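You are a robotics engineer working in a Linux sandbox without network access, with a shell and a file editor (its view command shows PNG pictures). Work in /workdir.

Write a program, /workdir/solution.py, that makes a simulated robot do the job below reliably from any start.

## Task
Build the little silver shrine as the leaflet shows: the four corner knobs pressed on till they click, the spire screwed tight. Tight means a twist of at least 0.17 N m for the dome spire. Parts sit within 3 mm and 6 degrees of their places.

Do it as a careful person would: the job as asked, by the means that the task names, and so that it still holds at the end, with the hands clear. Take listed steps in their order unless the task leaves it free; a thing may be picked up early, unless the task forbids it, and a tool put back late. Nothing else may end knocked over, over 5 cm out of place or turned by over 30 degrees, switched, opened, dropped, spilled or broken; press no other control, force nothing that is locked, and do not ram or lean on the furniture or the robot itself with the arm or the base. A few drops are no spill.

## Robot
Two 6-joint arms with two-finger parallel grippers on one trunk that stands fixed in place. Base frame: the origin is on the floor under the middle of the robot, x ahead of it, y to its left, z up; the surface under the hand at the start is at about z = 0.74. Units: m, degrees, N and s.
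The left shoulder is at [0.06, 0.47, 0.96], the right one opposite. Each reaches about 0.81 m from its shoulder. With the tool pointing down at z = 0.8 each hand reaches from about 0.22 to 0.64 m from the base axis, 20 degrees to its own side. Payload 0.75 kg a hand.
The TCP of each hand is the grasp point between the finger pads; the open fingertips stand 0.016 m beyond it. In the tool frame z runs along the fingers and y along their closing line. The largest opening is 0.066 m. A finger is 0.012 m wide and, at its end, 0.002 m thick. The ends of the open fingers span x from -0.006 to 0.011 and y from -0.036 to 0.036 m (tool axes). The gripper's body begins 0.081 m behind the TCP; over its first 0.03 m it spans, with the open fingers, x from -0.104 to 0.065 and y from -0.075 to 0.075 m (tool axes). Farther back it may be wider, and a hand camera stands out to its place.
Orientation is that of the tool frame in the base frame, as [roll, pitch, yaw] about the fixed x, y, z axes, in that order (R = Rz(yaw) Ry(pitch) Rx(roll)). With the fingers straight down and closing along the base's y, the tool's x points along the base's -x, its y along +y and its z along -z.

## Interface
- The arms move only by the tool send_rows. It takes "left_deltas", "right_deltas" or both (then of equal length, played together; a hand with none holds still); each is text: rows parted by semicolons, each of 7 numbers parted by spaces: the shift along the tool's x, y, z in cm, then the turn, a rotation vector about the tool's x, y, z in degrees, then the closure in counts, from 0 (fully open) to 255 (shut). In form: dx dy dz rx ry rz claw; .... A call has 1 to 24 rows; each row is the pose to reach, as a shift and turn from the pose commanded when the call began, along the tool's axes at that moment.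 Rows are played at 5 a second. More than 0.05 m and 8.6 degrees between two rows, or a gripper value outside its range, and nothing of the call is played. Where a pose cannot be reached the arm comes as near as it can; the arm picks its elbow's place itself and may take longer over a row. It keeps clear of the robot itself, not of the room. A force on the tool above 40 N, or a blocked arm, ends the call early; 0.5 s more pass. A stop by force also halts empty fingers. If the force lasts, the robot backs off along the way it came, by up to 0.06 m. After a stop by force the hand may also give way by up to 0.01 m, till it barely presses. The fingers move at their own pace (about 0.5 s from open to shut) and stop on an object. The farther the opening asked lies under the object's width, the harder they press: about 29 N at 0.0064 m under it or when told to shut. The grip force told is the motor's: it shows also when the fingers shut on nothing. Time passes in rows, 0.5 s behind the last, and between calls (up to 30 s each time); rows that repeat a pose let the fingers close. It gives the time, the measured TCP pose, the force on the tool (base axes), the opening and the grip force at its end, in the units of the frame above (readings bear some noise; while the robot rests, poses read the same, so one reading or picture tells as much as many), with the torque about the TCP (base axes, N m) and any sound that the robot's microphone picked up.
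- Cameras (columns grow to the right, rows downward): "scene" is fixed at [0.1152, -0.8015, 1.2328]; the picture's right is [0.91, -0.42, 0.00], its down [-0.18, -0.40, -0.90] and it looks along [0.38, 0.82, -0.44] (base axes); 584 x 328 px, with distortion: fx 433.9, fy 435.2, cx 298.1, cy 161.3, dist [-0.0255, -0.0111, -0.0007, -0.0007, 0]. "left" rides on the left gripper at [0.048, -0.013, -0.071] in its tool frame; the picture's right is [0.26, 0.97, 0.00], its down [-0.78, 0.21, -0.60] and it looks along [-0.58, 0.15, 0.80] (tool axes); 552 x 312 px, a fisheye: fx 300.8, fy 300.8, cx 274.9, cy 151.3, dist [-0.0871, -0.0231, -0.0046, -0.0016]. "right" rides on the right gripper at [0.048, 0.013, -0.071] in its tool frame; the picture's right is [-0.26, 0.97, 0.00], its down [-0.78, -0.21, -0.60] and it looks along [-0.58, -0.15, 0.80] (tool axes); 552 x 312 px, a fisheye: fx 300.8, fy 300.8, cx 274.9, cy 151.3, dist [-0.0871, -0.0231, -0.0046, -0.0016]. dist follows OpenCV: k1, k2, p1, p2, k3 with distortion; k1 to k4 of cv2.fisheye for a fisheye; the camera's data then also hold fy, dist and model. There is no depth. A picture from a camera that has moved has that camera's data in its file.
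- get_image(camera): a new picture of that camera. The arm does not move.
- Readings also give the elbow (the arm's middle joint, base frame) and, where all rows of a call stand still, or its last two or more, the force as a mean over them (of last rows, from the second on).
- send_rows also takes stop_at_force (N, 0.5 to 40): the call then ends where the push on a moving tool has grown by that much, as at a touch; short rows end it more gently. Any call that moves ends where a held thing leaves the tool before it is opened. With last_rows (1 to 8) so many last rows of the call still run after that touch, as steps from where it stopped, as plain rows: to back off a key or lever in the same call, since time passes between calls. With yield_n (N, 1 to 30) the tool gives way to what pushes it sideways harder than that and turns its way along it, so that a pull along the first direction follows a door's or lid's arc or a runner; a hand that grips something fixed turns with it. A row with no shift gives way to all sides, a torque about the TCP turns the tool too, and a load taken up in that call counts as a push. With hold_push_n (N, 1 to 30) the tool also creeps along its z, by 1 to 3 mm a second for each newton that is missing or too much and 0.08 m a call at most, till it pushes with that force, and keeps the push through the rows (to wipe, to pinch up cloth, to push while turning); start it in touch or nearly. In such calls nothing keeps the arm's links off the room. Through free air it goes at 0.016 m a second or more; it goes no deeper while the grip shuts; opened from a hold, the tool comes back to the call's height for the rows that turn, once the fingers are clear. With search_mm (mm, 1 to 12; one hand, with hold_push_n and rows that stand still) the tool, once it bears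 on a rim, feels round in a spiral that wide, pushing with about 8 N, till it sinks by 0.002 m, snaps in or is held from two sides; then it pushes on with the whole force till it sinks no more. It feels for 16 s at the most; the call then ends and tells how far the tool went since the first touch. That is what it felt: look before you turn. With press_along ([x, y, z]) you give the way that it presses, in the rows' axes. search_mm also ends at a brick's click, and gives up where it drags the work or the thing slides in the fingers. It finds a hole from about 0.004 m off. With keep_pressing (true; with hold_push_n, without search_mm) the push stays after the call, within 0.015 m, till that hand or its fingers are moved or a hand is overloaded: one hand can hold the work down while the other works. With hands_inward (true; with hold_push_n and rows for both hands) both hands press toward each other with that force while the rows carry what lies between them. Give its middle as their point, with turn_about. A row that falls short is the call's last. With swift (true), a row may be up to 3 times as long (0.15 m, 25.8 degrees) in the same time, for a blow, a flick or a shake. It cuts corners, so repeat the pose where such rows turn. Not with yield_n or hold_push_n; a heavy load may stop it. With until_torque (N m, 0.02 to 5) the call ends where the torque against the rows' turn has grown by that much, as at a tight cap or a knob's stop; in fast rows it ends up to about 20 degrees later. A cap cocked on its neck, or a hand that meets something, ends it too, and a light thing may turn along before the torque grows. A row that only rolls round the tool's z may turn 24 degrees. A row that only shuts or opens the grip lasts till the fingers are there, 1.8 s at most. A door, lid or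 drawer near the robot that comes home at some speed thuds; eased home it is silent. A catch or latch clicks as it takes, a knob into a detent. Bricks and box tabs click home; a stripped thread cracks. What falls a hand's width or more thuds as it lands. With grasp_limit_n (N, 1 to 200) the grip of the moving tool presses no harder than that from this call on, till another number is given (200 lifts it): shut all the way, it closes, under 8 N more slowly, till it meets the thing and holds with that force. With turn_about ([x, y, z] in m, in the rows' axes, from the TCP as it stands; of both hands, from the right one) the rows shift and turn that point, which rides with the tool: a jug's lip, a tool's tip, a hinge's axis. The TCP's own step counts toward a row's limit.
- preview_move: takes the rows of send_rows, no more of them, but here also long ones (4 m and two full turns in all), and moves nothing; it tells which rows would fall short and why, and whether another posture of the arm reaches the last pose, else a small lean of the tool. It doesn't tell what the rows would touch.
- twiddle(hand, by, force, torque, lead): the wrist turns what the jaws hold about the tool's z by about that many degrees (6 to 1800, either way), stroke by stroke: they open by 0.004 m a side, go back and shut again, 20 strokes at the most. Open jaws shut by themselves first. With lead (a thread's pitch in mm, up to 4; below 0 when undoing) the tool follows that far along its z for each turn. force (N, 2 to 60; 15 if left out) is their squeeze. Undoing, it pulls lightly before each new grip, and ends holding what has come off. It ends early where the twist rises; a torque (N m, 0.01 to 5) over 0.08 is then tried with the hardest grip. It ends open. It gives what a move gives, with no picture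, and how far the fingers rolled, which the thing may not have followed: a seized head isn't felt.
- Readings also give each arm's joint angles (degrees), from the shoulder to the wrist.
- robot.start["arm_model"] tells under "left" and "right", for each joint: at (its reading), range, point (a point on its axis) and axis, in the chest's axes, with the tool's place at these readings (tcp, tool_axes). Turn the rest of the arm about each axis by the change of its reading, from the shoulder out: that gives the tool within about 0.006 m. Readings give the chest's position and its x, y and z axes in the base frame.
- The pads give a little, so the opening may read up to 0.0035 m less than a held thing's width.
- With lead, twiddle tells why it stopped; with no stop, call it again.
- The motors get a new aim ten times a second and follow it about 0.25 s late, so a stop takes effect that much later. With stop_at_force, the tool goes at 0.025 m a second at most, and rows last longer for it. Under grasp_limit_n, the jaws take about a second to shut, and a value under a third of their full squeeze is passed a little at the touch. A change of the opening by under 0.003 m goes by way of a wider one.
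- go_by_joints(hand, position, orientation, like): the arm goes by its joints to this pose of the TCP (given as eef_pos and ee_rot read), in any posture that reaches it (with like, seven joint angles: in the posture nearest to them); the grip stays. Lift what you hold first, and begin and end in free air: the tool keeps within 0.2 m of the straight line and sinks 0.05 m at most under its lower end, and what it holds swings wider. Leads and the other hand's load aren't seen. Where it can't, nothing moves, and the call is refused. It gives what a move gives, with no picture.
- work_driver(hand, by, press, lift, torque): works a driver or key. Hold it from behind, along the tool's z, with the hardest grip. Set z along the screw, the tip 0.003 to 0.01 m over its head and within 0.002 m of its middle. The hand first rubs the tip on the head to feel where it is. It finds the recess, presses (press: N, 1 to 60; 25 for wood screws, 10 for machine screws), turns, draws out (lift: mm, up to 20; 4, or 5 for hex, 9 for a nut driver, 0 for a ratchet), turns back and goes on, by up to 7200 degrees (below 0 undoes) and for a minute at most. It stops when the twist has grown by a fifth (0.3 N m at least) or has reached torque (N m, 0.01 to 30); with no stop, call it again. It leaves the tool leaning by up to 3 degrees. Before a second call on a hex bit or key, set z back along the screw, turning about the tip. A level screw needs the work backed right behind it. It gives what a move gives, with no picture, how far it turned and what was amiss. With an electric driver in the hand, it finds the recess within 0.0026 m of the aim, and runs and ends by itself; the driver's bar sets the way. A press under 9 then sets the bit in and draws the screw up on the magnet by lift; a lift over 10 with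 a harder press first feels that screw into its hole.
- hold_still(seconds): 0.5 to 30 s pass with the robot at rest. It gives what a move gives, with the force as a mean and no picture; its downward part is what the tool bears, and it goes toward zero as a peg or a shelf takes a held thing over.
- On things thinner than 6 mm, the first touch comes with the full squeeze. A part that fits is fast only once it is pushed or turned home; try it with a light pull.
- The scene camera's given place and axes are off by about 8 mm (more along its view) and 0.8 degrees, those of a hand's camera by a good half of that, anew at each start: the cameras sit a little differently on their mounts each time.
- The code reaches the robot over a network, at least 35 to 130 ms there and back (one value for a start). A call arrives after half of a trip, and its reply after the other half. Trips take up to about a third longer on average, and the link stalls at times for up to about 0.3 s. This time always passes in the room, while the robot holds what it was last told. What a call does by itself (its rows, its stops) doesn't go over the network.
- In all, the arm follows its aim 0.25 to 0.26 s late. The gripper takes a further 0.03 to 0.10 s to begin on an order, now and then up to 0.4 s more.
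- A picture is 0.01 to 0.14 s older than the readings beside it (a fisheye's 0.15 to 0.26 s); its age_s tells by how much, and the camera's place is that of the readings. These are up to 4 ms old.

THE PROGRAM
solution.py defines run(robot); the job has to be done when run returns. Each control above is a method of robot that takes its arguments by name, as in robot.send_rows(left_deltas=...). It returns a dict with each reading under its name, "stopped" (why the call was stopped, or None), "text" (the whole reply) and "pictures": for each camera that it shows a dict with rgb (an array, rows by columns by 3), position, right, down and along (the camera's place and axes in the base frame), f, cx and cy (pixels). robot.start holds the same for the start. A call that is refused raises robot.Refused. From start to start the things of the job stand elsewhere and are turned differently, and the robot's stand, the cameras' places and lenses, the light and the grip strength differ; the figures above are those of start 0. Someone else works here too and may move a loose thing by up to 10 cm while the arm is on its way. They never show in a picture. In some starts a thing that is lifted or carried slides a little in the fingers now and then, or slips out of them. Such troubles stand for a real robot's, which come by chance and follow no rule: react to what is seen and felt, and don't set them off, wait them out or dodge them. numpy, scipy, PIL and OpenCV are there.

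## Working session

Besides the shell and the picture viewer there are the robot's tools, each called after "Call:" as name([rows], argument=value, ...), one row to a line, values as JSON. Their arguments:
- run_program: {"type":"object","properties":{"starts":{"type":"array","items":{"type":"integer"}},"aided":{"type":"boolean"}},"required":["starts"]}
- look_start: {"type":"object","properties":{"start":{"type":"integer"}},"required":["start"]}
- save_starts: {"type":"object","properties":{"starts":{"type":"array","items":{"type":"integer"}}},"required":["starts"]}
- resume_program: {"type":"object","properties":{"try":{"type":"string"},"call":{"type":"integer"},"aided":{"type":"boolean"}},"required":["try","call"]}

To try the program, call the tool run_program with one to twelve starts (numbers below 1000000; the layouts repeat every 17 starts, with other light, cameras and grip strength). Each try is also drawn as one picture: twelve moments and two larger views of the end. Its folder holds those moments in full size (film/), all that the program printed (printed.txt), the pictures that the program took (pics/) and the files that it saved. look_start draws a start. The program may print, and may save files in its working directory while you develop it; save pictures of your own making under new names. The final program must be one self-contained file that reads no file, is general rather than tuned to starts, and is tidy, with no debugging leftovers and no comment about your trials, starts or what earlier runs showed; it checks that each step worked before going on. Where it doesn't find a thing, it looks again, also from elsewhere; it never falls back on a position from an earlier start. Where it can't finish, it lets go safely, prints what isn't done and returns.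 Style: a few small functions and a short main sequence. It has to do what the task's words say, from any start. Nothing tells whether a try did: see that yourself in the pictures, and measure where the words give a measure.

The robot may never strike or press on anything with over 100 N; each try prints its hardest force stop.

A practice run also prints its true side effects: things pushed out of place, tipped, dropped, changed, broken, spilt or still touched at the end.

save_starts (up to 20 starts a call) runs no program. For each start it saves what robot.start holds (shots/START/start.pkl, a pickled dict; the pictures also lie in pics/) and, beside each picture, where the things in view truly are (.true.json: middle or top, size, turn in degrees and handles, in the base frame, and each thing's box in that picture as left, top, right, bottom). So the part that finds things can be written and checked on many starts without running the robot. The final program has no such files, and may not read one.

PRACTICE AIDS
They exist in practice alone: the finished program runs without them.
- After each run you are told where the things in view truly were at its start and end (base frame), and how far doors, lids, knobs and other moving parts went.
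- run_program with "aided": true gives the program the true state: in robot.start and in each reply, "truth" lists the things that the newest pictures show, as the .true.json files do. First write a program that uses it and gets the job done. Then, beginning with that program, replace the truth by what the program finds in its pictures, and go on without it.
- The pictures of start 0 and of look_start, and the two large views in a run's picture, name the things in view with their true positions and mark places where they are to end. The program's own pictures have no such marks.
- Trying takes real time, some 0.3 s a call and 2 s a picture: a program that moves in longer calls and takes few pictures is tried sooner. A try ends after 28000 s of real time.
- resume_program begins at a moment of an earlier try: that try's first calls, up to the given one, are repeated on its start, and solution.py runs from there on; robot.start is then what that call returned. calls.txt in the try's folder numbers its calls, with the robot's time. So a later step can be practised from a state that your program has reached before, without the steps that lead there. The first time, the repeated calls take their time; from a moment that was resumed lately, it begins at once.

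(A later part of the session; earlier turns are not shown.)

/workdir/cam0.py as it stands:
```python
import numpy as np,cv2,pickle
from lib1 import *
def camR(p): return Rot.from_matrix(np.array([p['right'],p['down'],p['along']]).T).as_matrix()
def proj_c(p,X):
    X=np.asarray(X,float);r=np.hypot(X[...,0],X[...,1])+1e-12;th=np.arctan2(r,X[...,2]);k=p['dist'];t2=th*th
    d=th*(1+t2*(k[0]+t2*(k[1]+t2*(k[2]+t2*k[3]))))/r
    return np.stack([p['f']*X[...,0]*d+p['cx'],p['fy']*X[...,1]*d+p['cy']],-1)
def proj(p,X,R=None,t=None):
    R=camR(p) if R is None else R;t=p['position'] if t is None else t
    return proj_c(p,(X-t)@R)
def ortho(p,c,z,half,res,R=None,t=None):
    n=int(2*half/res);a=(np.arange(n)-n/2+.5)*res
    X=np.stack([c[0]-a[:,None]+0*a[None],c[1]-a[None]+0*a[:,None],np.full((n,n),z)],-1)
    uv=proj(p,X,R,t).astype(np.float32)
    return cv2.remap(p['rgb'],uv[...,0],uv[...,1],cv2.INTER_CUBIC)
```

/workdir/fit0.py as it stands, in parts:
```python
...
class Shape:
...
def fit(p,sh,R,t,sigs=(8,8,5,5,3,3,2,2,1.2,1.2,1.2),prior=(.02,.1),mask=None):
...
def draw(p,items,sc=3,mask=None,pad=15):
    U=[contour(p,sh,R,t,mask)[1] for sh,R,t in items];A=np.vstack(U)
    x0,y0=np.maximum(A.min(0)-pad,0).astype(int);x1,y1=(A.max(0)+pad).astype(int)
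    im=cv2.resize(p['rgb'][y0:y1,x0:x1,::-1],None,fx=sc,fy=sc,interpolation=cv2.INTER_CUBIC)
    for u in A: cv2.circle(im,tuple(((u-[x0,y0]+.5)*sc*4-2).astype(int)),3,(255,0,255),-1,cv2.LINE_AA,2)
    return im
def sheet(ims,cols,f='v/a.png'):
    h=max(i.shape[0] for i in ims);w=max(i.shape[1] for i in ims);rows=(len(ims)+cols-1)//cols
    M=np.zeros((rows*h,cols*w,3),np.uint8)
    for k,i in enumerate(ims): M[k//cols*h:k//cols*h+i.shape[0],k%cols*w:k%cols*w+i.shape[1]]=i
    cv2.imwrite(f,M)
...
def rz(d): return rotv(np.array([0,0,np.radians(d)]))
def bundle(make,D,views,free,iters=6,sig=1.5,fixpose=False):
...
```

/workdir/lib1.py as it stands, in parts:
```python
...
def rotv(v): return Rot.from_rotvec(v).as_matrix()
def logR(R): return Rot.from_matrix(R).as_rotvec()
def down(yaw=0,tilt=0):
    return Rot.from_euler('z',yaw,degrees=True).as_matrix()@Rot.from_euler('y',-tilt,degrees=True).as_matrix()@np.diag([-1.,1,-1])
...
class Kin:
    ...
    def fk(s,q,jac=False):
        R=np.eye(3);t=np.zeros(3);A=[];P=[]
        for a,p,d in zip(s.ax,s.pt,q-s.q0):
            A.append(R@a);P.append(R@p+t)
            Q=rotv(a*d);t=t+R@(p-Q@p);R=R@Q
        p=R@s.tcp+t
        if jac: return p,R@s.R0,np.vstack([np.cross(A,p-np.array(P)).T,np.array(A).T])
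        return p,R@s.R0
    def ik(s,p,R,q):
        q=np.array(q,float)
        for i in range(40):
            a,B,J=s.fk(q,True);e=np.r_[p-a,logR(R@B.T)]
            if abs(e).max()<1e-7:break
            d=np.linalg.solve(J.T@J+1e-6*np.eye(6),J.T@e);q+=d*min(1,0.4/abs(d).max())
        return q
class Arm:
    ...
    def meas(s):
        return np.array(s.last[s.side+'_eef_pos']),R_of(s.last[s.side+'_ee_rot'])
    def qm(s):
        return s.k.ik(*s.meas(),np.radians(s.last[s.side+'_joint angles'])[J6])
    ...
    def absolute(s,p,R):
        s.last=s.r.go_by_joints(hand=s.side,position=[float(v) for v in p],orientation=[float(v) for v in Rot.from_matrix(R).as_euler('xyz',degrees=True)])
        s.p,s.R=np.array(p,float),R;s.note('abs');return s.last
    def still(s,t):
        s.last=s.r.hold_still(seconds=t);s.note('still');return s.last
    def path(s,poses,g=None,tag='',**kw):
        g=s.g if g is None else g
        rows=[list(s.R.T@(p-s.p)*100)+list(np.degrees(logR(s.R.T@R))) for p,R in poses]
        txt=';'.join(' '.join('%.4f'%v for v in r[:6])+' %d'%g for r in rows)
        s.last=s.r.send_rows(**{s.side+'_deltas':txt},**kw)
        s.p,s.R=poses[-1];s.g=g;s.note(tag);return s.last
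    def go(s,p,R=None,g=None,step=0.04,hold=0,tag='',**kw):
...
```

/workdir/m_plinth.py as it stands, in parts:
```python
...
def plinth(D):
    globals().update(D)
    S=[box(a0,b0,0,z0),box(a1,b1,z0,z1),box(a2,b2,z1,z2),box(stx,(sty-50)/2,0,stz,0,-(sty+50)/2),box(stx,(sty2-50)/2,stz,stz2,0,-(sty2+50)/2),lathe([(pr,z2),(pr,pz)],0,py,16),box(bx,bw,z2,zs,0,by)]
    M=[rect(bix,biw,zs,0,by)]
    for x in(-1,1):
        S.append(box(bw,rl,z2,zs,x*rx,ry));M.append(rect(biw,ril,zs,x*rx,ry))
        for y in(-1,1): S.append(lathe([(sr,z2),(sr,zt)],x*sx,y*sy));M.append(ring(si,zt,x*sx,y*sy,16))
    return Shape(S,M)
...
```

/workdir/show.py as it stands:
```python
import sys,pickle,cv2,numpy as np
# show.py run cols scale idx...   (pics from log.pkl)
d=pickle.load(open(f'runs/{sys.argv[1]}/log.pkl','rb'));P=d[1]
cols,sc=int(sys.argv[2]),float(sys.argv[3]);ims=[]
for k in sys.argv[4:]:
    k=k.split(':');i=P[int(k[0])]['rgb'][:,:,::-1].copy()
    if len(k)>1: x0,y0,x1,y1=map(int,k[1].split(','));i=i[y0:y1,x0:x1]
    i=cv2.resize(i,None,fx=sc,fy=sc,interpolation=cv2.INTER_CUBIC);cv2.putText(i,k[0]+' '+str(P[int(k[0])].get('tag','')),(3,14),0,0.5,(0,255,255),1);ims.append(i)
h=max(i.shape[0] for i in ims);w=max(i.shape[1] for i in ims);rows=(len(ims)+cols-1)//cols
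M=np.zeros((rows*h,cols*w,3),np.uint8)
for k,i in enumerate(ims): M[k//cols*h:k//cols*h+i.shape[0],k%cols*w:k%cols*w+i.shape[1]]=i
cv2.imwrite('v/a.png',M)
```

View /workdir/v/a.png

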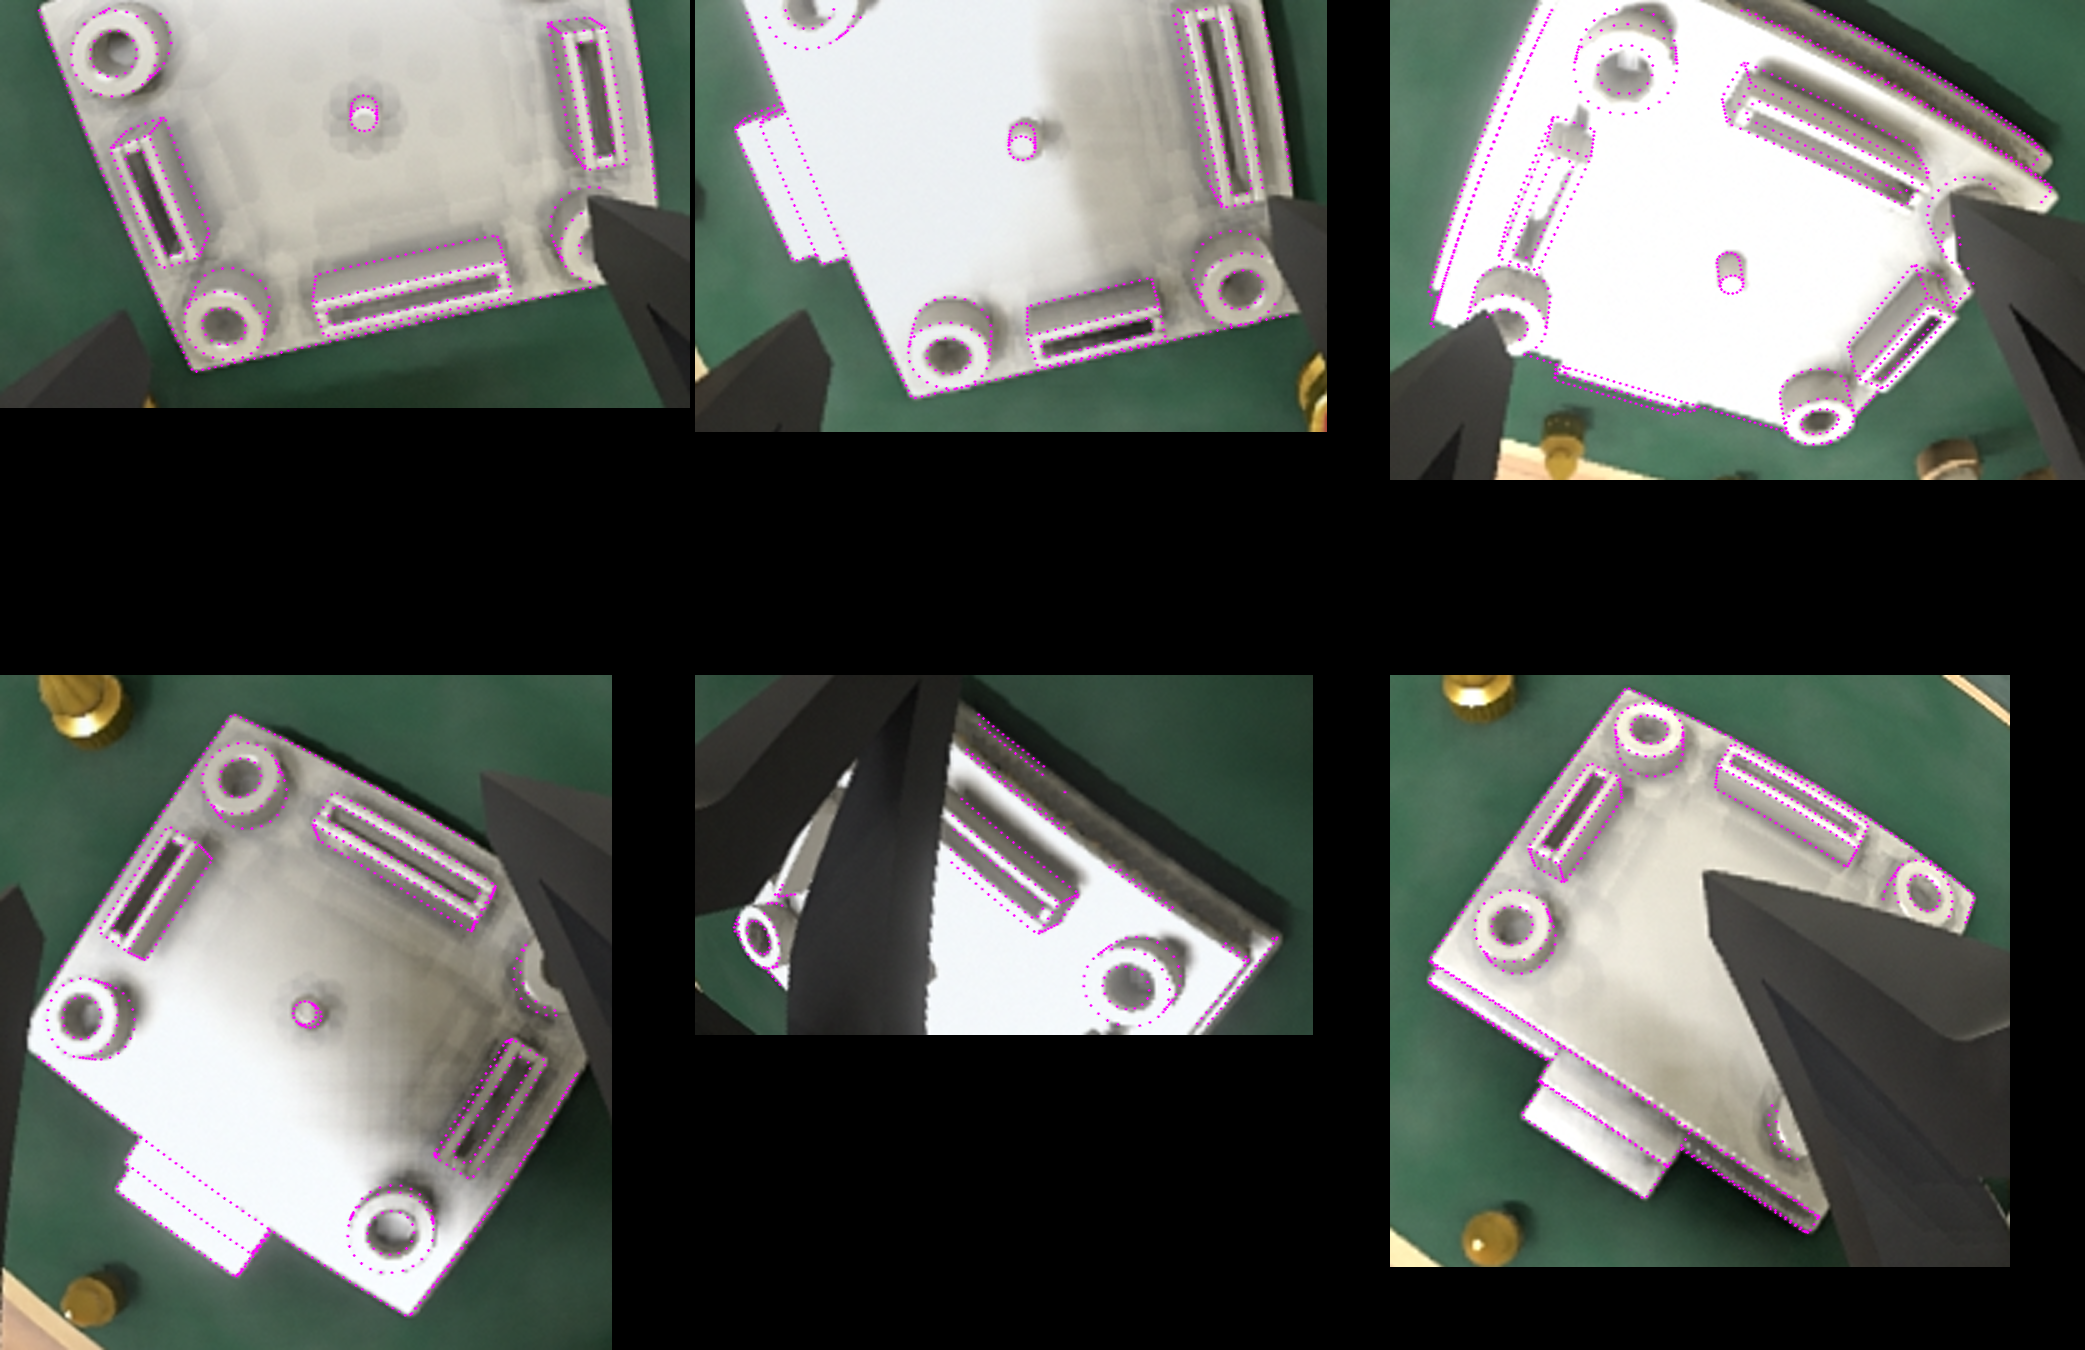

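```bash
cd /workdir; cat > t1.py <<'E'
from m_plinth import *
D,V=pickle.load(open('plinthV.pkl','rb'))
D.update(b0=60,z0=8,a1=60,b1=50,z1=22,a2=66,b2=56,z2=26,sx=47,sy=37,sr=10.2,si=5.6,zs=38,rx=51.5,by=41,ry=0)
D=bundle(plinth,D,V,['z0','z1','z2','a2','b2','sr','si','bx','by','bw','biw','bix','rx','rl','ril','py','pz','a0','b0'],5,1.2)
sh=plinth(D);out=[]
for p,R,t,m in V:
    R,t,q,n=fit(p,sh,R,t,(1.5,1.2,1.2),mask=m)
    C=rz(-90)@R.T;c=np.array([.445,-.15,.752])-C@t
    Q=C@camR(p).T;tc,Rt=p['tcp'];tt=c+Q@(tc-p['position'])
    print(p['side'][0],np.degrees(p['q']).round(0),'rot',np.degrees(logR(Q)).round(1),'in tool',np.degrees(Rt.T@logR(Q)).round(1),'cam',((c-p['position'])*1e3).round(1),'tcp',((tt-tc)*1e3).round(1))
    out.append((p,C,c))
pickle.dump(out,open('truecam.pkl','wb'))
E
python3 t1.py
```

```text
{'z0': 7.93, 'z1': 22.12, 'z2': 25.34, 'a2': 66.17, 'b2': 56.17, 'sr': 10.22, 'si': 5.64, 'bx': 23.43, 'by': 40.85, 'bw': 5.1, 'biw': 2.38, 'bix': 21.03, 'rx': 50.9, 'rl': 16.33, 'ril': 13.9, 'py': -4.64, 'pz': 34.79, 'a0': 69.73, 'b0': 60.43}
r [39. 32. 70.  0. 80. 39.] rot [-0.8 -0.6 -0.7] in tool [ 0.8 -0.6  0.7] cam [-1.9  3.8  4. ] tcp [-1.3  2.2  4.7]
r [39. 35. 76.  0. 70. 39.] rot [-0.7 -1.3 -0.3] in tool [ 0.7 -1.3  0.3] cam [-5.   3.1  2.7] tcp [-3.4  2.   4. ]
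r [40. 33. 70. -0. 80. -5.] rot [-0.5 -0.7 -0.4] in tool [ 0.8 -0.1  0.5] cam [-2.5 -0.1  4.4] tcp [-1.4 -1.   4.7]
r [40. 35. 75. -0. 70. -5.] rot [-0.3 -1.  -0.3] in tool [ 0.9 -0.5  0.3] cam [-4.2 -0.8  3.4] tcp [-2.8 -1.5  4. ]
r [ 40.  34.  70.  -0.  79. -50.] rot [ 0.  -0.1 -0.3] in tool [ 0.1 -0.   0.3] cam [ 1.3 -4.1  3.4] tcp [ 1.7 -4.1  3.5]
r [ 40.  35.  75.  -0.  70. -50.] rot [ 0.1 -0.5 -0.2] in tool [ 0.5 -0.1  0.2] cam [-0.4 -3.6  3.2] tcp [ 0.4 -3.6  3.4]
r [40. 33. 70. -0. 79. 84.] rot [-1.  -0.7 -0.7] in tool [ 0.2 -1.2  0.7] cam [-0.1  6.4  2.9] tcp [0.3 4.8 4. ]
r [40. 35. 76.  0. 70. 84.] rot [-1.3 -1.  -0.7] in tool [ 0.2 -1.6  0.7] cam [-1.4  7.   2.2] tcp [-0.7  5.1  3.5]
r [ 40.  34.  70.   0.  79. 130.] rot [-0.9 -0.5 -0.7] in tool [-0.5 -0.9  0.7] cam [3.3 5.1 3.6] tcp [3.3 4.2 4.3]
r [ 40.  34.  76.  -0.  70. 130.] rot [-1.1 -0.4 -0.5] in tool [-0.4 -1.1  0.5] cam [2.9 5.9 3. ] tcp [2.9 4.7 3.9]
r [ 40.  34.  70.   0.  79. 175.] rot [-1.1 -1.2 -0.5] in tool [-1.6  0.1  0.6] cam [2.1 3.6 4.2] tcp [3.2 2.7 3.8]
r [ 40.  35.  76.   0.  70. 175.] rot [-1.2 -1.  -0.4] in tool [-1.5 -0.1  0.4] cam [2.4 3.7 3.8] tcp [3.4 2.5 3.6]
r [ 39.  39.  64.   1.  78. 175.] rot [-1.4 -1.5 -0.3] in tool [-2.1  0.1  0.3] cam [0.4 5.  4.1] tcp [2.2 3.4 3.6]
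r [ 39.  61.  27.   0. 103. 176.] rot [-1.5 -3.3 -0.7] in tool [-3.1  1.4  1.4] cam [-2.1  3.9  7.4] tcp [1.  3.  5.2]
r [ 36.  17. 120. 132.   8.  43.] rot [-0.5  0.8  0.3] in tool [ 0.3 -0.9 -0. ] cam [0.6 1.6 5.7] tcp [-0.7  0.9  5.4]
r [ 38.  19. 104.  30.  11. 145.] rot [-0.4  0.6 -0. ] in tool [ 0.1 -0.7  0.1] cam [3.2 3.3 6.2] tcp [2.3 2.7 6. ]
r [ 38.  27. 107. 110.   6.  67.] rot [-0.4  0.6  0.1] in tool [ 0.1 -0.8  0. ] cam [0.6 2.  4.5] tcp [-0.3  1.4  4.3]
r [ 25.  31. 100.  80.  16.  88.] rot [-1.2  1.   0.1] in tool [-0.1 -1.5 -0.1] cam [3.6 3.1 4.2] tcp [2.1 1.3 3.7]
r [ 24.  30. 111. 120.  19.  47.] rot [ 0.2 -0.6  0.1] in tool [-0.1  0.6 -0.3] cam [-4.   0.8  2.6] tcp [-3.1  1.1  2.8]
r [ 45.   9. 129. 174.   7.   7.] rot [-0.6  0.8  0.4] in tool [ 0.3 -1.  -0.2] cam [-0.8  2.2  6.2] tcp [-2.1  1.3  5.9]
r [ 46.   9. 125. 175.  -1.   7.] rot [-0.7  0.4  0.1] in tool [-0.  -0.8 -0.2] cam [0.3 1.5 6.9] tcp [-0.4  0.5  6.6]
r [ 46.  17. 113. 173.  -6.  10.] rot [-0.4  0.7 -0.1] in tool [ 0.1 -0.7  0.2] cam [0.8 1.9 6.1] tcp [-0.2  1.4  5.9]
r [ 46.  24. 101. 176. -10.   6.] rot [-1.   1.   0.1] in tool [ 0.  -1.4 -0.1] cam [1.6 5.  4.6] tcp [0.2 3.6 4.2]
l [50. 45. 71. -1. 30.  0.] rot [ 1.5  0.6 -0.2] in tool [-0.3  1.5  0.5] cam [-0.6  5.9  5.1] tcp [-1.1  6.5  3.2]
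r [40. 31. 71. -0. 79. 40.] rot [-1.  -0.7  0. ] in tool [ 1.  -0.7 -0. ] cam [6.2 1.4 4.6] tcp [7.1 0.1 5.4]
r [40. 34. 76. -0. 70. 39.] rot [-1.1 -1.2  0.3] in tool [ 1.1 -1.2 -0.3] cam [3.8 1.6 3.5] tcp [5.4 0.6 4.8]
r [40. 33. 70.  0. 79. -5.] rot [-0.4 -0.7  0.3] in tool [ 0.8 -0.2 -0.3] cam [5.6 2.9 4.6] tcp [6.4 2.6 4.9]
r [40. 35. 76.  0. 70. -5.] rot [-0.5 -1.3  0.3] in tool [ 1.3 -0.6 -0.3] cam [3.3 3.6 3.7] tcp [4.8 3.2 4.5]
r [ 40.  34.  70.  -0.  79. -50.] rot [-0.  -0.5  0.3] in tool [ 0.5  0.1 -0.3] cam [3.6 4.5 4.2] tcp [4.  4.5 4.3]
r [ 40.  35.  75.  -0.  70. -50.] rot [ 0.3 -0.6  0.5] in tool [ 0.6 -0.3 -0.5] cam [2.6 3.6 4.6] tcp [2.9 4.  4.9]
r [40. 34. 70.  0. 79. 85.] rot [-1.4 -0.4 -0.1] in tool [ 0.8 -1.3  0.1] cam [ 5.2 -0.5  3.5] tcp [ 5.6 -2.3  4.8]
r [40. 35. 76.  0. 70. 85.] rot [-1.6 -0.6 -0. ] in tool [ 0.7 -1.6  0. ] cam [ 3.7 -0.   3. ] tcp [ 4.4 -2.   4.5]
r [ 40.  33.  70.  -0.  79. 130.] rot [-1.  0. -0.] in tool [ 0.  -1.   0.1] cam [ 2.4 -2.5  4.4] tcp [ 2.3 -3.7  5.4]
r [ 40.  35.  75.  -0.  70. 130.] rot [-0.4  0.4 -0.1] in tool [ 0.4 -0.4  0.1] cam [ 2.8 -4.8  3.9] tcp [ 2.3 -5.3  4.4]
r [ 40.  33.  70.   0.  79. 175.] rot [-1.1 -0.   0.1] in tool [-0.8 -0.7 -0.1] cam [-1.3  0.1  4.7] tcp [-1.2 -1.2  5.2]
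r [40. 31. 71. -0. 79. 39.] rot [-1.3 -0.6 -0.3] in tool [ 1.3 -0.6  0.4] cam [-2.   2.3  8.7] tcp [-1.3  0.5  9.6]
r [40. 35. 76. -0. 70. 39.] rot [-1.6 -1.8  0.1] in tool [ 1.6 -1.8 -0.1] cam [-1.8 -0.9 -1.6] tcp [ 0.5 -2.8  0.3]
r [40. 34. 70.  0. 79. -5.] rot [-0.7 -0.8 -0. ] in tool [ 1.1 -0.1  0.1] cam [-1.2 -1.6  8.8] tcp [-0.2 -2.6  9.1]
r [40. 35. 75.  0. 70. -5.] rot [-0.5 -1.2  0.1] in tool [ 1.2 -0.5 -0.1] cam [-3.  -2.1  7.7] tcp [-1.6 -2.6  8.4]
r [ 40.  34.  70.   0.  79. -50.] rot [ 0.1 -0.3  0. ] in tool [ 0.3 -0.1 -0. ] cam [ 3.4 -3.4  7.7] tcp [ 3.8 -3.4  7.8]
r [ 40.  35.  76.   0.  70. -50.] rot [ 0.3 -0.4  0.2] in tool [ 0.4 -0.3 -0.2] cam [ 1.9 -4.4  8. ] tcp [ 2.2 -4.   8.3]
r [40. 34. 70.  0. 79. 84.] rot [-1.8 -0.3 -0.4] in tool [ 1.  -1.4  0.5] cam [-0.7  6.   7. ] tcp [-0.7  3.6  8.6]
r [40. 35. 76.  0. 70. 84.] rot [-2.8 -0.4 -0.5] in tool [ 1.7 -2.2  0.5] cam [-2.4  6.5  0.8] tcp [-2.4  2.8  3.2]
r [ 40.  33.  70.  -0.  79. 130.] rot [-1.1  0.1 -0.4] in tool [ 0.1 -1.1  0.4] cam [1.9 5.3 7.9] tcp [1.4 4.  8.9]
r [ 40.  35.  76.  -0.  70. 130.] rot [-1.4  0.4 -0.2] in tool [ 0.4 -1.4  0.2] cam [1.5 6.4 6.9] tcp [0.8 4.7 8.2]
r [ 40.  34.  70.   0.  79. 175.] rot [-0.7  0.1 -0.4] in tool [-0.4 -0.5  0.4] cam [3.6 3.7 8.3] tcp [3.3 3.2 8.7]
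```

```bash
cd /workdir
cat >> lib1.py <<'E'
LIM=np.radians([[-170,170],[-100,68],[6,174],[-170,170],[-100,122],[-168,168]])
def aim(yaw,lean=0,az=None):
    az=yaw if az is None else az
    a=np.radians(az);return rotv(np.radians(lean)*np.array([np.sin(a),-np.cos(a),0]))@down(yaw)
def solve(a,p,R):
    sg=1 if a.side=='right' else -1
    w=p-.2*R[:,2]-a.k.pt[1]
    if np.linalg.norm(w)>.602:return None
    for j5 in(0,2,-2):
        q=a.k.ik(p,R,[sg*np.arctan2(w[1],w[0]),.4,1.4,0,1.3,j5]);q[5]=(q[5]+np.pi)%(2*np.pi)-np.pi
        P,Q=a.k.fk(q)
        if np.linalg.norm(P-p)<1e-4 and np.linalg.norm(logR(Q.T@R))<1e-3 and (q>LIM[:,0]).all() and (q<LIM[:,1]).all() and q[4]>.25:return q
def jmove(a,q,g=None,tag='',hold=0,**kw):
    q0=a.k.ik(a.p,a.R,a.qm());n=1
    while True:
        P=[a.k.fk(q0+(q-q0)*k/n) for k in range(n+1)]
        if all(np.linalg.norm(x[0]-y[0])<.045 and np.linalg.norm(logR(x[1].T@y[1]))<.14 for x,y in zip(P,P[1:])):break
        n+=1
    P=P[1:]+[P[-1]]*hold
    for k in range(0,len(P),24): a.path(P[k:k+24],g,tag,**kw)
    extra=[l for l in a.last['text'].split('\n') if not l.startswith(('left_','right_','chest','time','left j','right j'))]
    if extra:print(extra)
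E
cat lib1.py > solution.py; cat >> solution.py <<'E'
def run(robot):
    log=[];t0=time.time();pics=[];rng=np.random.default_rng(1)
    A=Arm(robot,'right',log);B=Arm(robot,'left',log)
    def pic(a,tag,still=True):
        if still:a.still(0.5)
        r=robot.get_image(camera=a.side);p=r['pictures'][a.side];p['tag']=tag;p['side']=a.side;p['q']=a.qm();p['tcp']=a.meas();p['w']=a.last[a.side+'_gripper_width'];pics.append(p)
    B.absolute([0.3,0.35,1.05],down())
    A.absolute([0.42,-0.25,1.0],down(0,0))
    for a,n,lo,hi in((A,40,[.3,-.5,.93],[.56,.05,1.02]),(B,20,[.3,-.05,.93],[.55,.2,1.02])):
        sg=1 if a is A else -1
        jmove(a,solve(a,np.array([.5,-.2*sg-(.03 if sg<0 else 0)*1,.97]),aim(10*sg,25)))
        for g in (0,60,128,190,230,255,0):
            a.go(a.p,g=g,hold=4);pic(a,'fingers',False)
        poses=[]
        while len(poses)<n:
            p=rng.uniform(lo,hi);az=sg*rng.uniform(-30,90);q=solve(a,p,aim(az+rng.choice([0,0,60,-60,120,180]),rng.choice([0,0,15,30,40]),az))
            if q is None:continue
            P,R=a.k.fk(q);v=R@[-.58,-.15*sg,.8];c=P+R@[.048,0,-.071]
            if v[2]>-.5:continue
            h=c+v*(c[2]-.752)/-v[2]
            if .3<h[0]<.6 and -.45<h[1]<.15:poses.append(q)
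        poses.sort(key=lambda q:q[5])
        for q in poses: jmove(a,q,tag='cal');pic(a,'cal')
        if a is A: jmove(a,solve(a,np.array([.3,-.45,1.05]),aim(0)))
    jmove(B,solve(B,np.array([.36,.1,1.1]),aim(-60,55,-75)))
    for yaw in(45,0,-45,-90,90,135):
        jmove(A,solve(A,np.array([.4,-.17,.97]),aim(yaw)));pic(B,'hand');pics[-1]['other']=A.meas();pics[-1]['oq']=A.qm()
    print(time.time()-t0,A.last['time_s'])
    pickle.dump((log,pics),open('log.pkl','wb'))
E
cat > dry.py <<'E'
import pickle,sys,numpy as np
from lib1 import *
st=pickle.load(open('shots/3/start.pkl','rb'))
class Rb: start=st
A=Arm(Rb,'right',[]);B=Arm(Rb,'left',[])
for a,p,R in[(A,[.5,-.2,.97],aim(10,25)),(B,[.5,.17,.97],aim(-10,25)),(A,[.3,-.45,1.05],aim(0)),(B,[.36,.1,1.1],aim(-60,55,-75))]+[(A,[.4,-.17,.97],aim(y)) for y in(45,0,-45,-90,90,135)]:
    q=solve(a,np.array(p),R);print(None if q is None else np.degrees(q))
E
python3 dry.py
```

```text
[ 35.576  17.865  86.849 -13.142  53.242  31.359]
[ 38.646  21.319  81.532 -14.158  55.756  34.381]
[  4.748 -22.336 114.312   0.002  88.064   4.697]
[ 39.428  -4.146 103.514  46.129  41.372 -45.347]
[41.417 19.892 80.102 -0.005 80.047 -3.633]
[41.414 19.881 80.119  0.029 80.029 41.358]
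[41.417 19.87  80.136  0.044 79.992 86.358]
[ 41.424  19.866  80.143   0.032  79.956 131.367]
[ 41.424  19.897  80.096  -0.038  80.034 -48.62 ]
[ 41.431  19.892  80.103  -0.05   79.998 -93.611]
```

Call:
run_program(starts=[3,19,38,57,76,95])

```text
start 3: the program ran to its end; ended at 255 s after 233 calls; force stops 0; side effects: none; picture: runs/006_start3/film.png
truly, at the start (base frame, m): shrine plinth middle [0.436, -0.15, 0.771], turned -90.0 degrees; lotus seat middle [0.523, -0.265, 0.762], turned 20.0 degrees; arched panel middle [0.565, -0.29, 0.796], turned -90.0 degrees; side railing middle [0.58, -0.385, 0.775], turned -90.0 degrees; side railing middle [0.59, -0.035, 0.775], turned -90.0 degrees; shrine pillar middle [0.375, -0.29, 0.81], turned -90.0 degrees; shrine pillar middle [0.375, -0.35, 0.81], turned -90.0 degrees; shrine pillar middle [0.445, -0.29, 0.81], turned -90.0 degrees; shrine pillar middle [0.445, -0.35, 0.81], turned -90.0 degrees; shrine roof middle [0.566, 0.075, 0.787], turned 78.0 degrees; fluted dome middle [0.295, 0.092, 0.768], turned 85.0 degrees; corner knob middle [0.322, -0.216, 0.765], turned 2.0 degrees; corner knob middle [0.333, -0.142, 0.765], turned -161.0 degrees; corner knob middle [0.386, -0.519, 0.753], turned -135.0 degrees; corner knob middle [0.641, -0.403, 0.753], turned -148.0 degrees; dome spire middle [0.486, -0.031, 0.777], turned -18.0 degrees
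truly, at the end (base frame, m): shrine plinth middle [0.436, -0.15, 0.771], turned -90.0 degrees; lotus seat middle [0.523, -0.265, 0.762], turned 20.0 degrees; arched panel middle [0.565, -0.29, 0.796], turned -90.0 degrees; side railing middle [0.58, -0.385, 0.775], turned -90.0 degrees; side railing middle [0.59, -0.035, 0.775], turned -90.0 degrees; shrine pillar middle [0.375, -0.29, 0.81], turned -90.0 degrees; shrine pillar middle [0.375, -0.35, 0.81], turned -90.0 degrees; shrine pillar middle [0.445, -0.29, 0.81], turned -90.0 degrees; shrine pillar middle [0.445, -0.35, 0.81], turned -90.0 degrees; shrine roof middle [0.566, 0.075, 0.787], turned 78.0 degrees; fluted dome middle [0.295, 0.092, 0.768], turned 85.0 degrees; corner knob middle [0.322, -0.216, 0.765], turned 2.0 degrees; corner knob middle [0.333, -0.142, 0.765], turned -161.0 degrees; corner knob middle [0.386, -0.519, 0.753], turned -135.0 degrees; corner knob middle [0.641, -0.403, 0.753], turned -148.0 degrees; dome spire middle [0.486, -0.031, 0.777], turned -18.0 degrees
397.44038248062134 253.8

start 19: the program ran to its end; ended at 244 s after 233 calls; force stops 0; side effects: none; picture: runs/006_start19/film.png
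truly, at the start (base frame, m): shrine plinth middle [0.436, -0.15, 0.771], turned -90.0 degrees; lotus seat middle [0.318, -0.263, 0.762], turned 103.0 degrees; arched panel middle [0.565, -0.29, 0.796], turned -90.0 degrees; side railing middle [0.58, -0.385, 0.775], turned -90.0 degrees; side railing middle [0.59, -0.035, 0.775], turned -90.0 degrees; shrine pillar middle [0.375, -0.29, 0.81], turned -90.0 degrees; shrine pillar middle [0.375, -0.35, 0.81], turned -90.0 degrees; shrine pillar middle [0.445, -0.29, 0.81], turned -90.0 degrees; shrine pillar middle [0.445, -0.35, 0.81], turned -90.0 degrees; shrine roof middle [0.487, 0.021, 0.787], turned -31.0 degrees; fluted dome middle [0.328, 0.182, 0.767], turned 1.0 degrees; corner knob middle [0.334, -0.199, 0.765], turned -122.0 degrees; corner knob middle [0.496, -0.271, 0.765], turned -27.0 degrees; corner knob middle [0.638, -0.304, 0.753], turned 18.0 degrees; corner knob middle [0.375, -0.251, 0.765], turned 16.0 degrees; dome spire middle [0.439, 0.221, 0.75], turned 144.0 degrees
truly, at the end (base frame, m): shrine plinth middle [0.436, -0.15, 0.771], turned -90.0 degrees; lotus seat middle [0.318, -0.263, 0.762], turned 103.0 degrees; arched panel middle [0.565, -0.29, 0.796], turned -90.0 degrees; side railing middle [0.58, -0.385, 0.775], turned -90.0 degrees; side railing middle [0.59, -0.035, 0.775], turned -90.0 degrees; shrine pillar middle [0.375, -0.29, 0.81], turned -90.0 degrees; shrine pillar middle [0.375, -0.35, 0.81], turned -90.0 degrees; shrine pillar middle [0.445, -0.29, 0.81], turned -90.0 degrees; shrine pillar middle [0.445, -0.35, 0.81], turned -90.0 degrees; shrine roof middle [0.487, 0.021, 0.787], turned -31.0 degrees; fluted dome middle [0.328, 0.182, 0.767], turned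 1.0 degrees; corner knob middle [0.334, -0.199, 0.765], turned -122.0 degrees; corner knob middle [0.496, -0.271, 0.765], turned -27.0 degrees; corner knob middle [0.638, -0.304, 0.753], turned 18.0 degrees; corner knob middle [0.375, -0.251, 0.765], turned 16.0 degrees; dome spire middle [0.439, 0.221, 0.75], turned 144.0 degrees
382.1122245788574 242.6

start 38: the program ran to its end; ended at 238 s after 233 calls; force stops 0; side effects: none; picture: runs/006_start38/film.png
truly, at the start (base frame, m): shrine plinth middle [0.452, -0.143, 0.771], turned -90.0 degrees; lotus seat middle [0.275, -0.176, 0.762], turned -151.0 degrees; arched panel middle [0.515, -0.34, 0.796], turned -90.0 degrees; side railing middle [0.53, -0.435, 0.775], turned -90.0 degrees; side railing middle [0.54, -0.085, 0.775], turned -90.0 degrees; shrine pillar middle [0.325, -0.34, 0.81], turned -90.0 degrees; shrine pillar middle [0.325, -0.4, 0.81], turned -90.0 degrees; shrine pillar middle [0.395, -0.34, 0.81], turned -90.0 degrees; shrine pillar middle [0.395, -0.4, 0.81], turned -90.0 degrees; shrine roof middle [0.475, 0.035, 0.787], turned -90.0 degrees; fluted dome middle [0.347, 0.072, 0.771], turned 117.0 degrees; corner knob middle [0.585, -0.42, 0.753], turned 41.0 degrees; corner knob middle [0.499, -0.27, 0.765], turned -44.0 degrees; corner knob middle [0.364, -0.539, 0.748], turned -180.0 degrees; corner knob middle [0.354, -0.201, 0.765], turned -71.0 degrees; dome spire middle [0.313, 0.14, 0.765], turned 103.0 degrees
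truly, at the end (base frame, m): shrine plinth middle [0.452, -0.143, 0.771], turned -90.0 degrees; lotus seat middle [0.275, -0.176, 0.762], turned -151.0 degrees; arched panel middle [0.515, -0.34, 0.796], turned -90.0 degrees; side railing middle [0.53, -0.435, 0.775], turned -90.0 degrees; side railing middle [0.54, -0.085, 0.775], turned -90.0 degrees; shrine pillar middle [0.325, -0.34, 0.81], turned -90.0 degrees; shrine pillar middle [0.325, -0.4, 0.81], turned -90.0 degrees; shrine pillar middle [0.395, -0.34, 0.81], turned -90.0 degrees; shrine pillar middle [0.395, -0.4, 0.81], turned -90.0 degrees; shrine roof middle [0.475, 0.035, 0.787], turned -90.0 degrees; fluted dome middle [0.347, 0.072, 0.771], turned 117.0 degrees; corner knob middle [0.585, -0.42, 0.753], turned 41.0 degrees; corner knob middle [0.499, -0.27, 0.765], turned -44.0 degrees; corner knob middle [0.364, -0.539, 0.748], turned -180.0 degrees; corner knob middle [0.354, -0.201, 0.765], turned -71.0 degrees; dome spire middle [0.313, 0.14, 0.765], turned 103.0 degrees
370.19674825668335 236.5

start 57: the program ran to its end; ended at 242 s after 233 calls; force stops 0; side effects: none; picture: runs/006_start57/film.png
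truly, at the start (base frame, m): shrine plinth middle [0.538, -0.12, 0.771], turned -173.0 degrees; lotus seat middle [0.545, -0.337, 0.762], turned -175.0 degrees; arched panel middle [0.615, -0.29, 0.796], turned -90.0 degrees; side railing middle [0.63, -0.385, 0.775], turned -90.0 degrees; side railing middle [0.64, -0.035, 0.775], turned -90.0 degrees; shrine pillar middle [0.425, -0.29, 0.81], turned -90.0 degrees; shrine pillar middle [0.425, -0.35, 0.81], turned -90.0 degrees; shrine pillar middle [0.495, -0.29, 0.81], turned -90.0 degrees; shrine pillar middle [0.495, -0.35, 0.81], turned -90.0 degrees; shrine roof middle [0.575, 0.085, 0.787], turned -90.0 degrees; fluted dome middle [0.378, 0.065, 0.771], turned 0.0 degrees; corner knob middle [0.336, -0.276, 0.753], turned -101.0 degrees; corner knob middle [0.343, -0.23, 0.753], turned 53.0 degrees; corner knob middle [0.39, -0.38, 0.765], turned 4.0 degrees; corner knob middle [0.653, -0.29, 0.765], turned -117.0 degrees; dome spire middle [0.44, 0.045, 0.777], turned 32.0 degrees
truly, at the end (base frame, m): shrine plinth middle [0.538, -0.12, 0.771], turned -173.0 degrees; lotus seat middle [0.545, -0.337, 0.762], turned -175.0 degrees; arched panel middle [0.615, -0.29, 0.796], turned -90.0 degrees; side railing middle [0.63, -0.385, 0.775], turned -90.0 degrees; side railing middle [0.64, -0.035, 0.775], turned -90.0 degrees; shrine pillar middle [0.425, -0.29, 0.81], turned -90.0 degrees; shrine pillar middle [0.425, -0.35, 0.81], turned -90.0 degrees; shrine pillar middle [0.495, -0.29, 0.81], turned -90.0 degrees; shrine pillar middle [0.495, -0.35, 0.81], turned -90.0 degrees; shrine roof middle [0.575, 0.085, 0.787], turned -90.0 degrees; fluted dome middle [0.378, 0.065, 0.771], turned 0.0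 degrees; corner knob middle [0.336, -0.276, 0.753], turned -101.0 degrees; corner knob middle [0.343, -0.23, 0.753], turned 53.0 degrees; corner knob middle [0.39, -0.38, 0.765], turned 4.0 degrees; corner knob middle [0.653, -0.29, 0.765], turned -117.0 degrees; dome spire middle [0.44, 0.045, 0.777], turned 32.0 degrees
389.77497577667236 241.0

start 76: the program ran to its end; ended at 241 s after 233 calls; force stops 0; side effects: none; picture: runs/006_start76/film.png
truly, at the start (base frame, m): shrine plinth middle [0.386, -0.15, 0.771], turned -90.0 degrees; lotus seat middle [0.5, -0.181, 0.762], turned -78.0 degrees; arched panel middle [0.515, -0.29, 0.796], turned -90.0 degrees; side railing middle [0.53, -0.385, 0.775], turned -90.0 degrees; side railing middle [0.54, -0.035, 0.775], turned -90.0 degrees; shrine pillar middle [0.325, -0.29, 0.81], turned -90.0 degrees; shrine pillar middle [0.325, -0.35, 0.81], turned -90.0 degrees; shrine pillar middle [0.395, -0.29, 0.81], turned -90.0 degrees; shrine pillar middle [0.395, -0.35, 0.81], turned -90.0 degrees; shrine roof middle [0.454, 0.062, 0.787], turned -4.0 degrees; fluted dome middle [0.265, 0.134, 0.771], turned -109.0 degrees; corner knob middle [0.486, -0.24, 0.765], turned -83.0 degrees; corner knob middle [0.57, -0.395, 0.765], turned 85.0 degrees; corner knob middle [0.573, -0.14, 0.765], turned 52.0 degrees; corner knob middle [0.266, -0.439, 0.765], turned -119.0 degrees; dome spire middle [0.572, 0.063, 0.777], turned 88.0 degrees
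truly, at the end (base frame, m): shrine plinth middle [0.386, -0.15, 0.771], turned -90.0 degrees; lotus seat middle [0.5, -0.181, 0.762], turned -78.0 degrees; arched panel middle [0.515, -0.29, 0.796], turned -90.0 degrees; side railing middle [0.53, -0.385, 0.775], turned -90.0 degrees; side railing middle [0.54, -0.035, 0.775], turned -90.0 degrees; shrine pillar middle [0.325, -0.29, 0.81], turned -90.0 degrees; shrine pillar middle [0.325, -0.35, 0.81], turned -90.0 degrees; shrine pillar middle [0.395, -0.29, 0.81], turned -90.0 degrees; shrine pillar middle [0.395, -0.35, 0.81], turned -90.0 degrees; shrine roof middle [0.454, 0.062, 0.787], turned -4.0 degrees; fluted dome middle [0.265, 0.134, 0.771], turned -109.0 degrees; corner knob middle [0.486, -0.24, 0.765], turned -83.0 degrees; corner knob middle [0.57, -0.395, 0.765], turned 85.0 degrees; corner knob middle [0.573, -0.14, 0.765], turned 52.0 degrees; corner knob middle [0.266, -0.439, 0.765], turned -119.0 degrees; dome spire middle [0.572, 0.063, 0.777], turned 88.0 degrees
379.2724390029907 239.9

start 95: the program ran to its end; ended at 241 s after 233 calls; force stops 0; side effects: none; picture: runs/006_start95/film.png
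truly, at the start (base frame, m): shrine plinth middle [0.349, -0.182, 0.771], turned 102.0 degrees; lotus seat middle [0.57, -0.203, 0.762], turned -160.0 degrees; arched panel middle [0.515, -0.29, 0.796], turned -90.0 degrees; side railing middle [0.53, -0.385, 0.775], turned -90.0 degrees; side railing middle [0.54, -0.035, 0.775], turned -90.0 degrees; shrine pillar middle [0.325, -0.29, 0.81], turned -90.0 degrees; shrine pillar middle [0.325, -0.35, 0.81], turned -90.0 degrees; shrine pillar middle [0.395, -0.29, 0.81], turned -90.0 degrees; shrine pillar middle [0.395, -0.35, 0.81], turned -90.0 degrees; shrine roof middle [0.356, 0.094, 0.787], turned -17.0 degrees; fluted dome middle [0.389, -0.028, 0.771], turned 169.0 degrees; corner knob middle [0.441, -0.437, 0.765], turned -117.0 degrees; corner knob middle [0.397, -0.406, 0.765], turned 102.0 degrees; corner knob middle [0.424, -0.51, 0.753], turned 178.0 degrees; corner knob middle [0.464, -0.141, 0.765], turned 173.0 degrees; dome spire middle [0.298, -0.065, 0.777], turned 69.0 degrees
truly, at the end (base frame, m): shrine plinth middle [0.349, -0.182, 0.771], turned 102.0 degrees; lotus seat middle [0.57, -0.203, 0.762], turned -160.0 degrees; arched panel middle [0.515, -0.29, 0.796], turned -90.0 degrees; side railing middle [0.53, -0.385, 0.775], turned -90.0 degrees; side railing middle [0.54, -0.035, 0.775], turned -90.0 degrees; shrine pillar middle [0.325, -0.29, 0.81], turned -90.0 degrees; shrine pillar middle [0.325, -0.35, 0.81], turned -90.0 degrees; shrine pillar middle [0.395, -0.29, 0.81], turned -90.0 degrees; shrine pillar middle [0.395, -0.35, 0.81], turned -90.0 degrees; shrine roof middle [0.356, 0.094, 0.787], turned -17.0 degrees; fluted dome middle [0.389, -0.028, 0.771],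 turned 169.0 degrees; corner knob middle [0.441, -0.437, 0.765], turned -117.0 degrees; corner knob middle [0.397, -0.406, 0.765], turned 102.0 degrees; corner knob middle [0.424, -0.51, 0.753], turned 178.0 degrees; corner knob middle [0.464, -0.141, 0.765], turned 173.0 degrees; dome spire middle [0.298, -0.065, 0.777], turned 69.0 degrees
376.3878798484802 239.5
```

```bash
cd /workdir; ls -l --time-style=full-iso runs/006*/log.pkl runs/006*/solution.py | awk '{print $7,$9}' | cut -c1-8,19-; python3 show.py 006_start3 3 1.6 74:120,0,470,312 75:120,0,470,312 76:120,0,470,312 78:120,0,470,312 ; cp v/a.png v/b.png; python3 show.py 006_start3 2 1.8 0 2 3 5
```

```text
15:55:32 runs/006_start19/log.pkl
15:49:09 runs/006_start19/solution.py
15:55:26 runs/006_start3/log.pkl
15:48:47 runs/006_start3/solution.py
15:55:22 runs/006_start38/log.pkl
15:49:11 runs/006_start38/solution.py
15:55:18 runs/006_start57/log.pkl
15:48:47 runs/006_start57/solution.py
15:55:08 runs/006_start76/log.pkl
15:48:47 runs/006_start76/solution.py
15:55:05 runs/006_start95/log.pkl
15:48:47 runs/006_start95/solution.py
```

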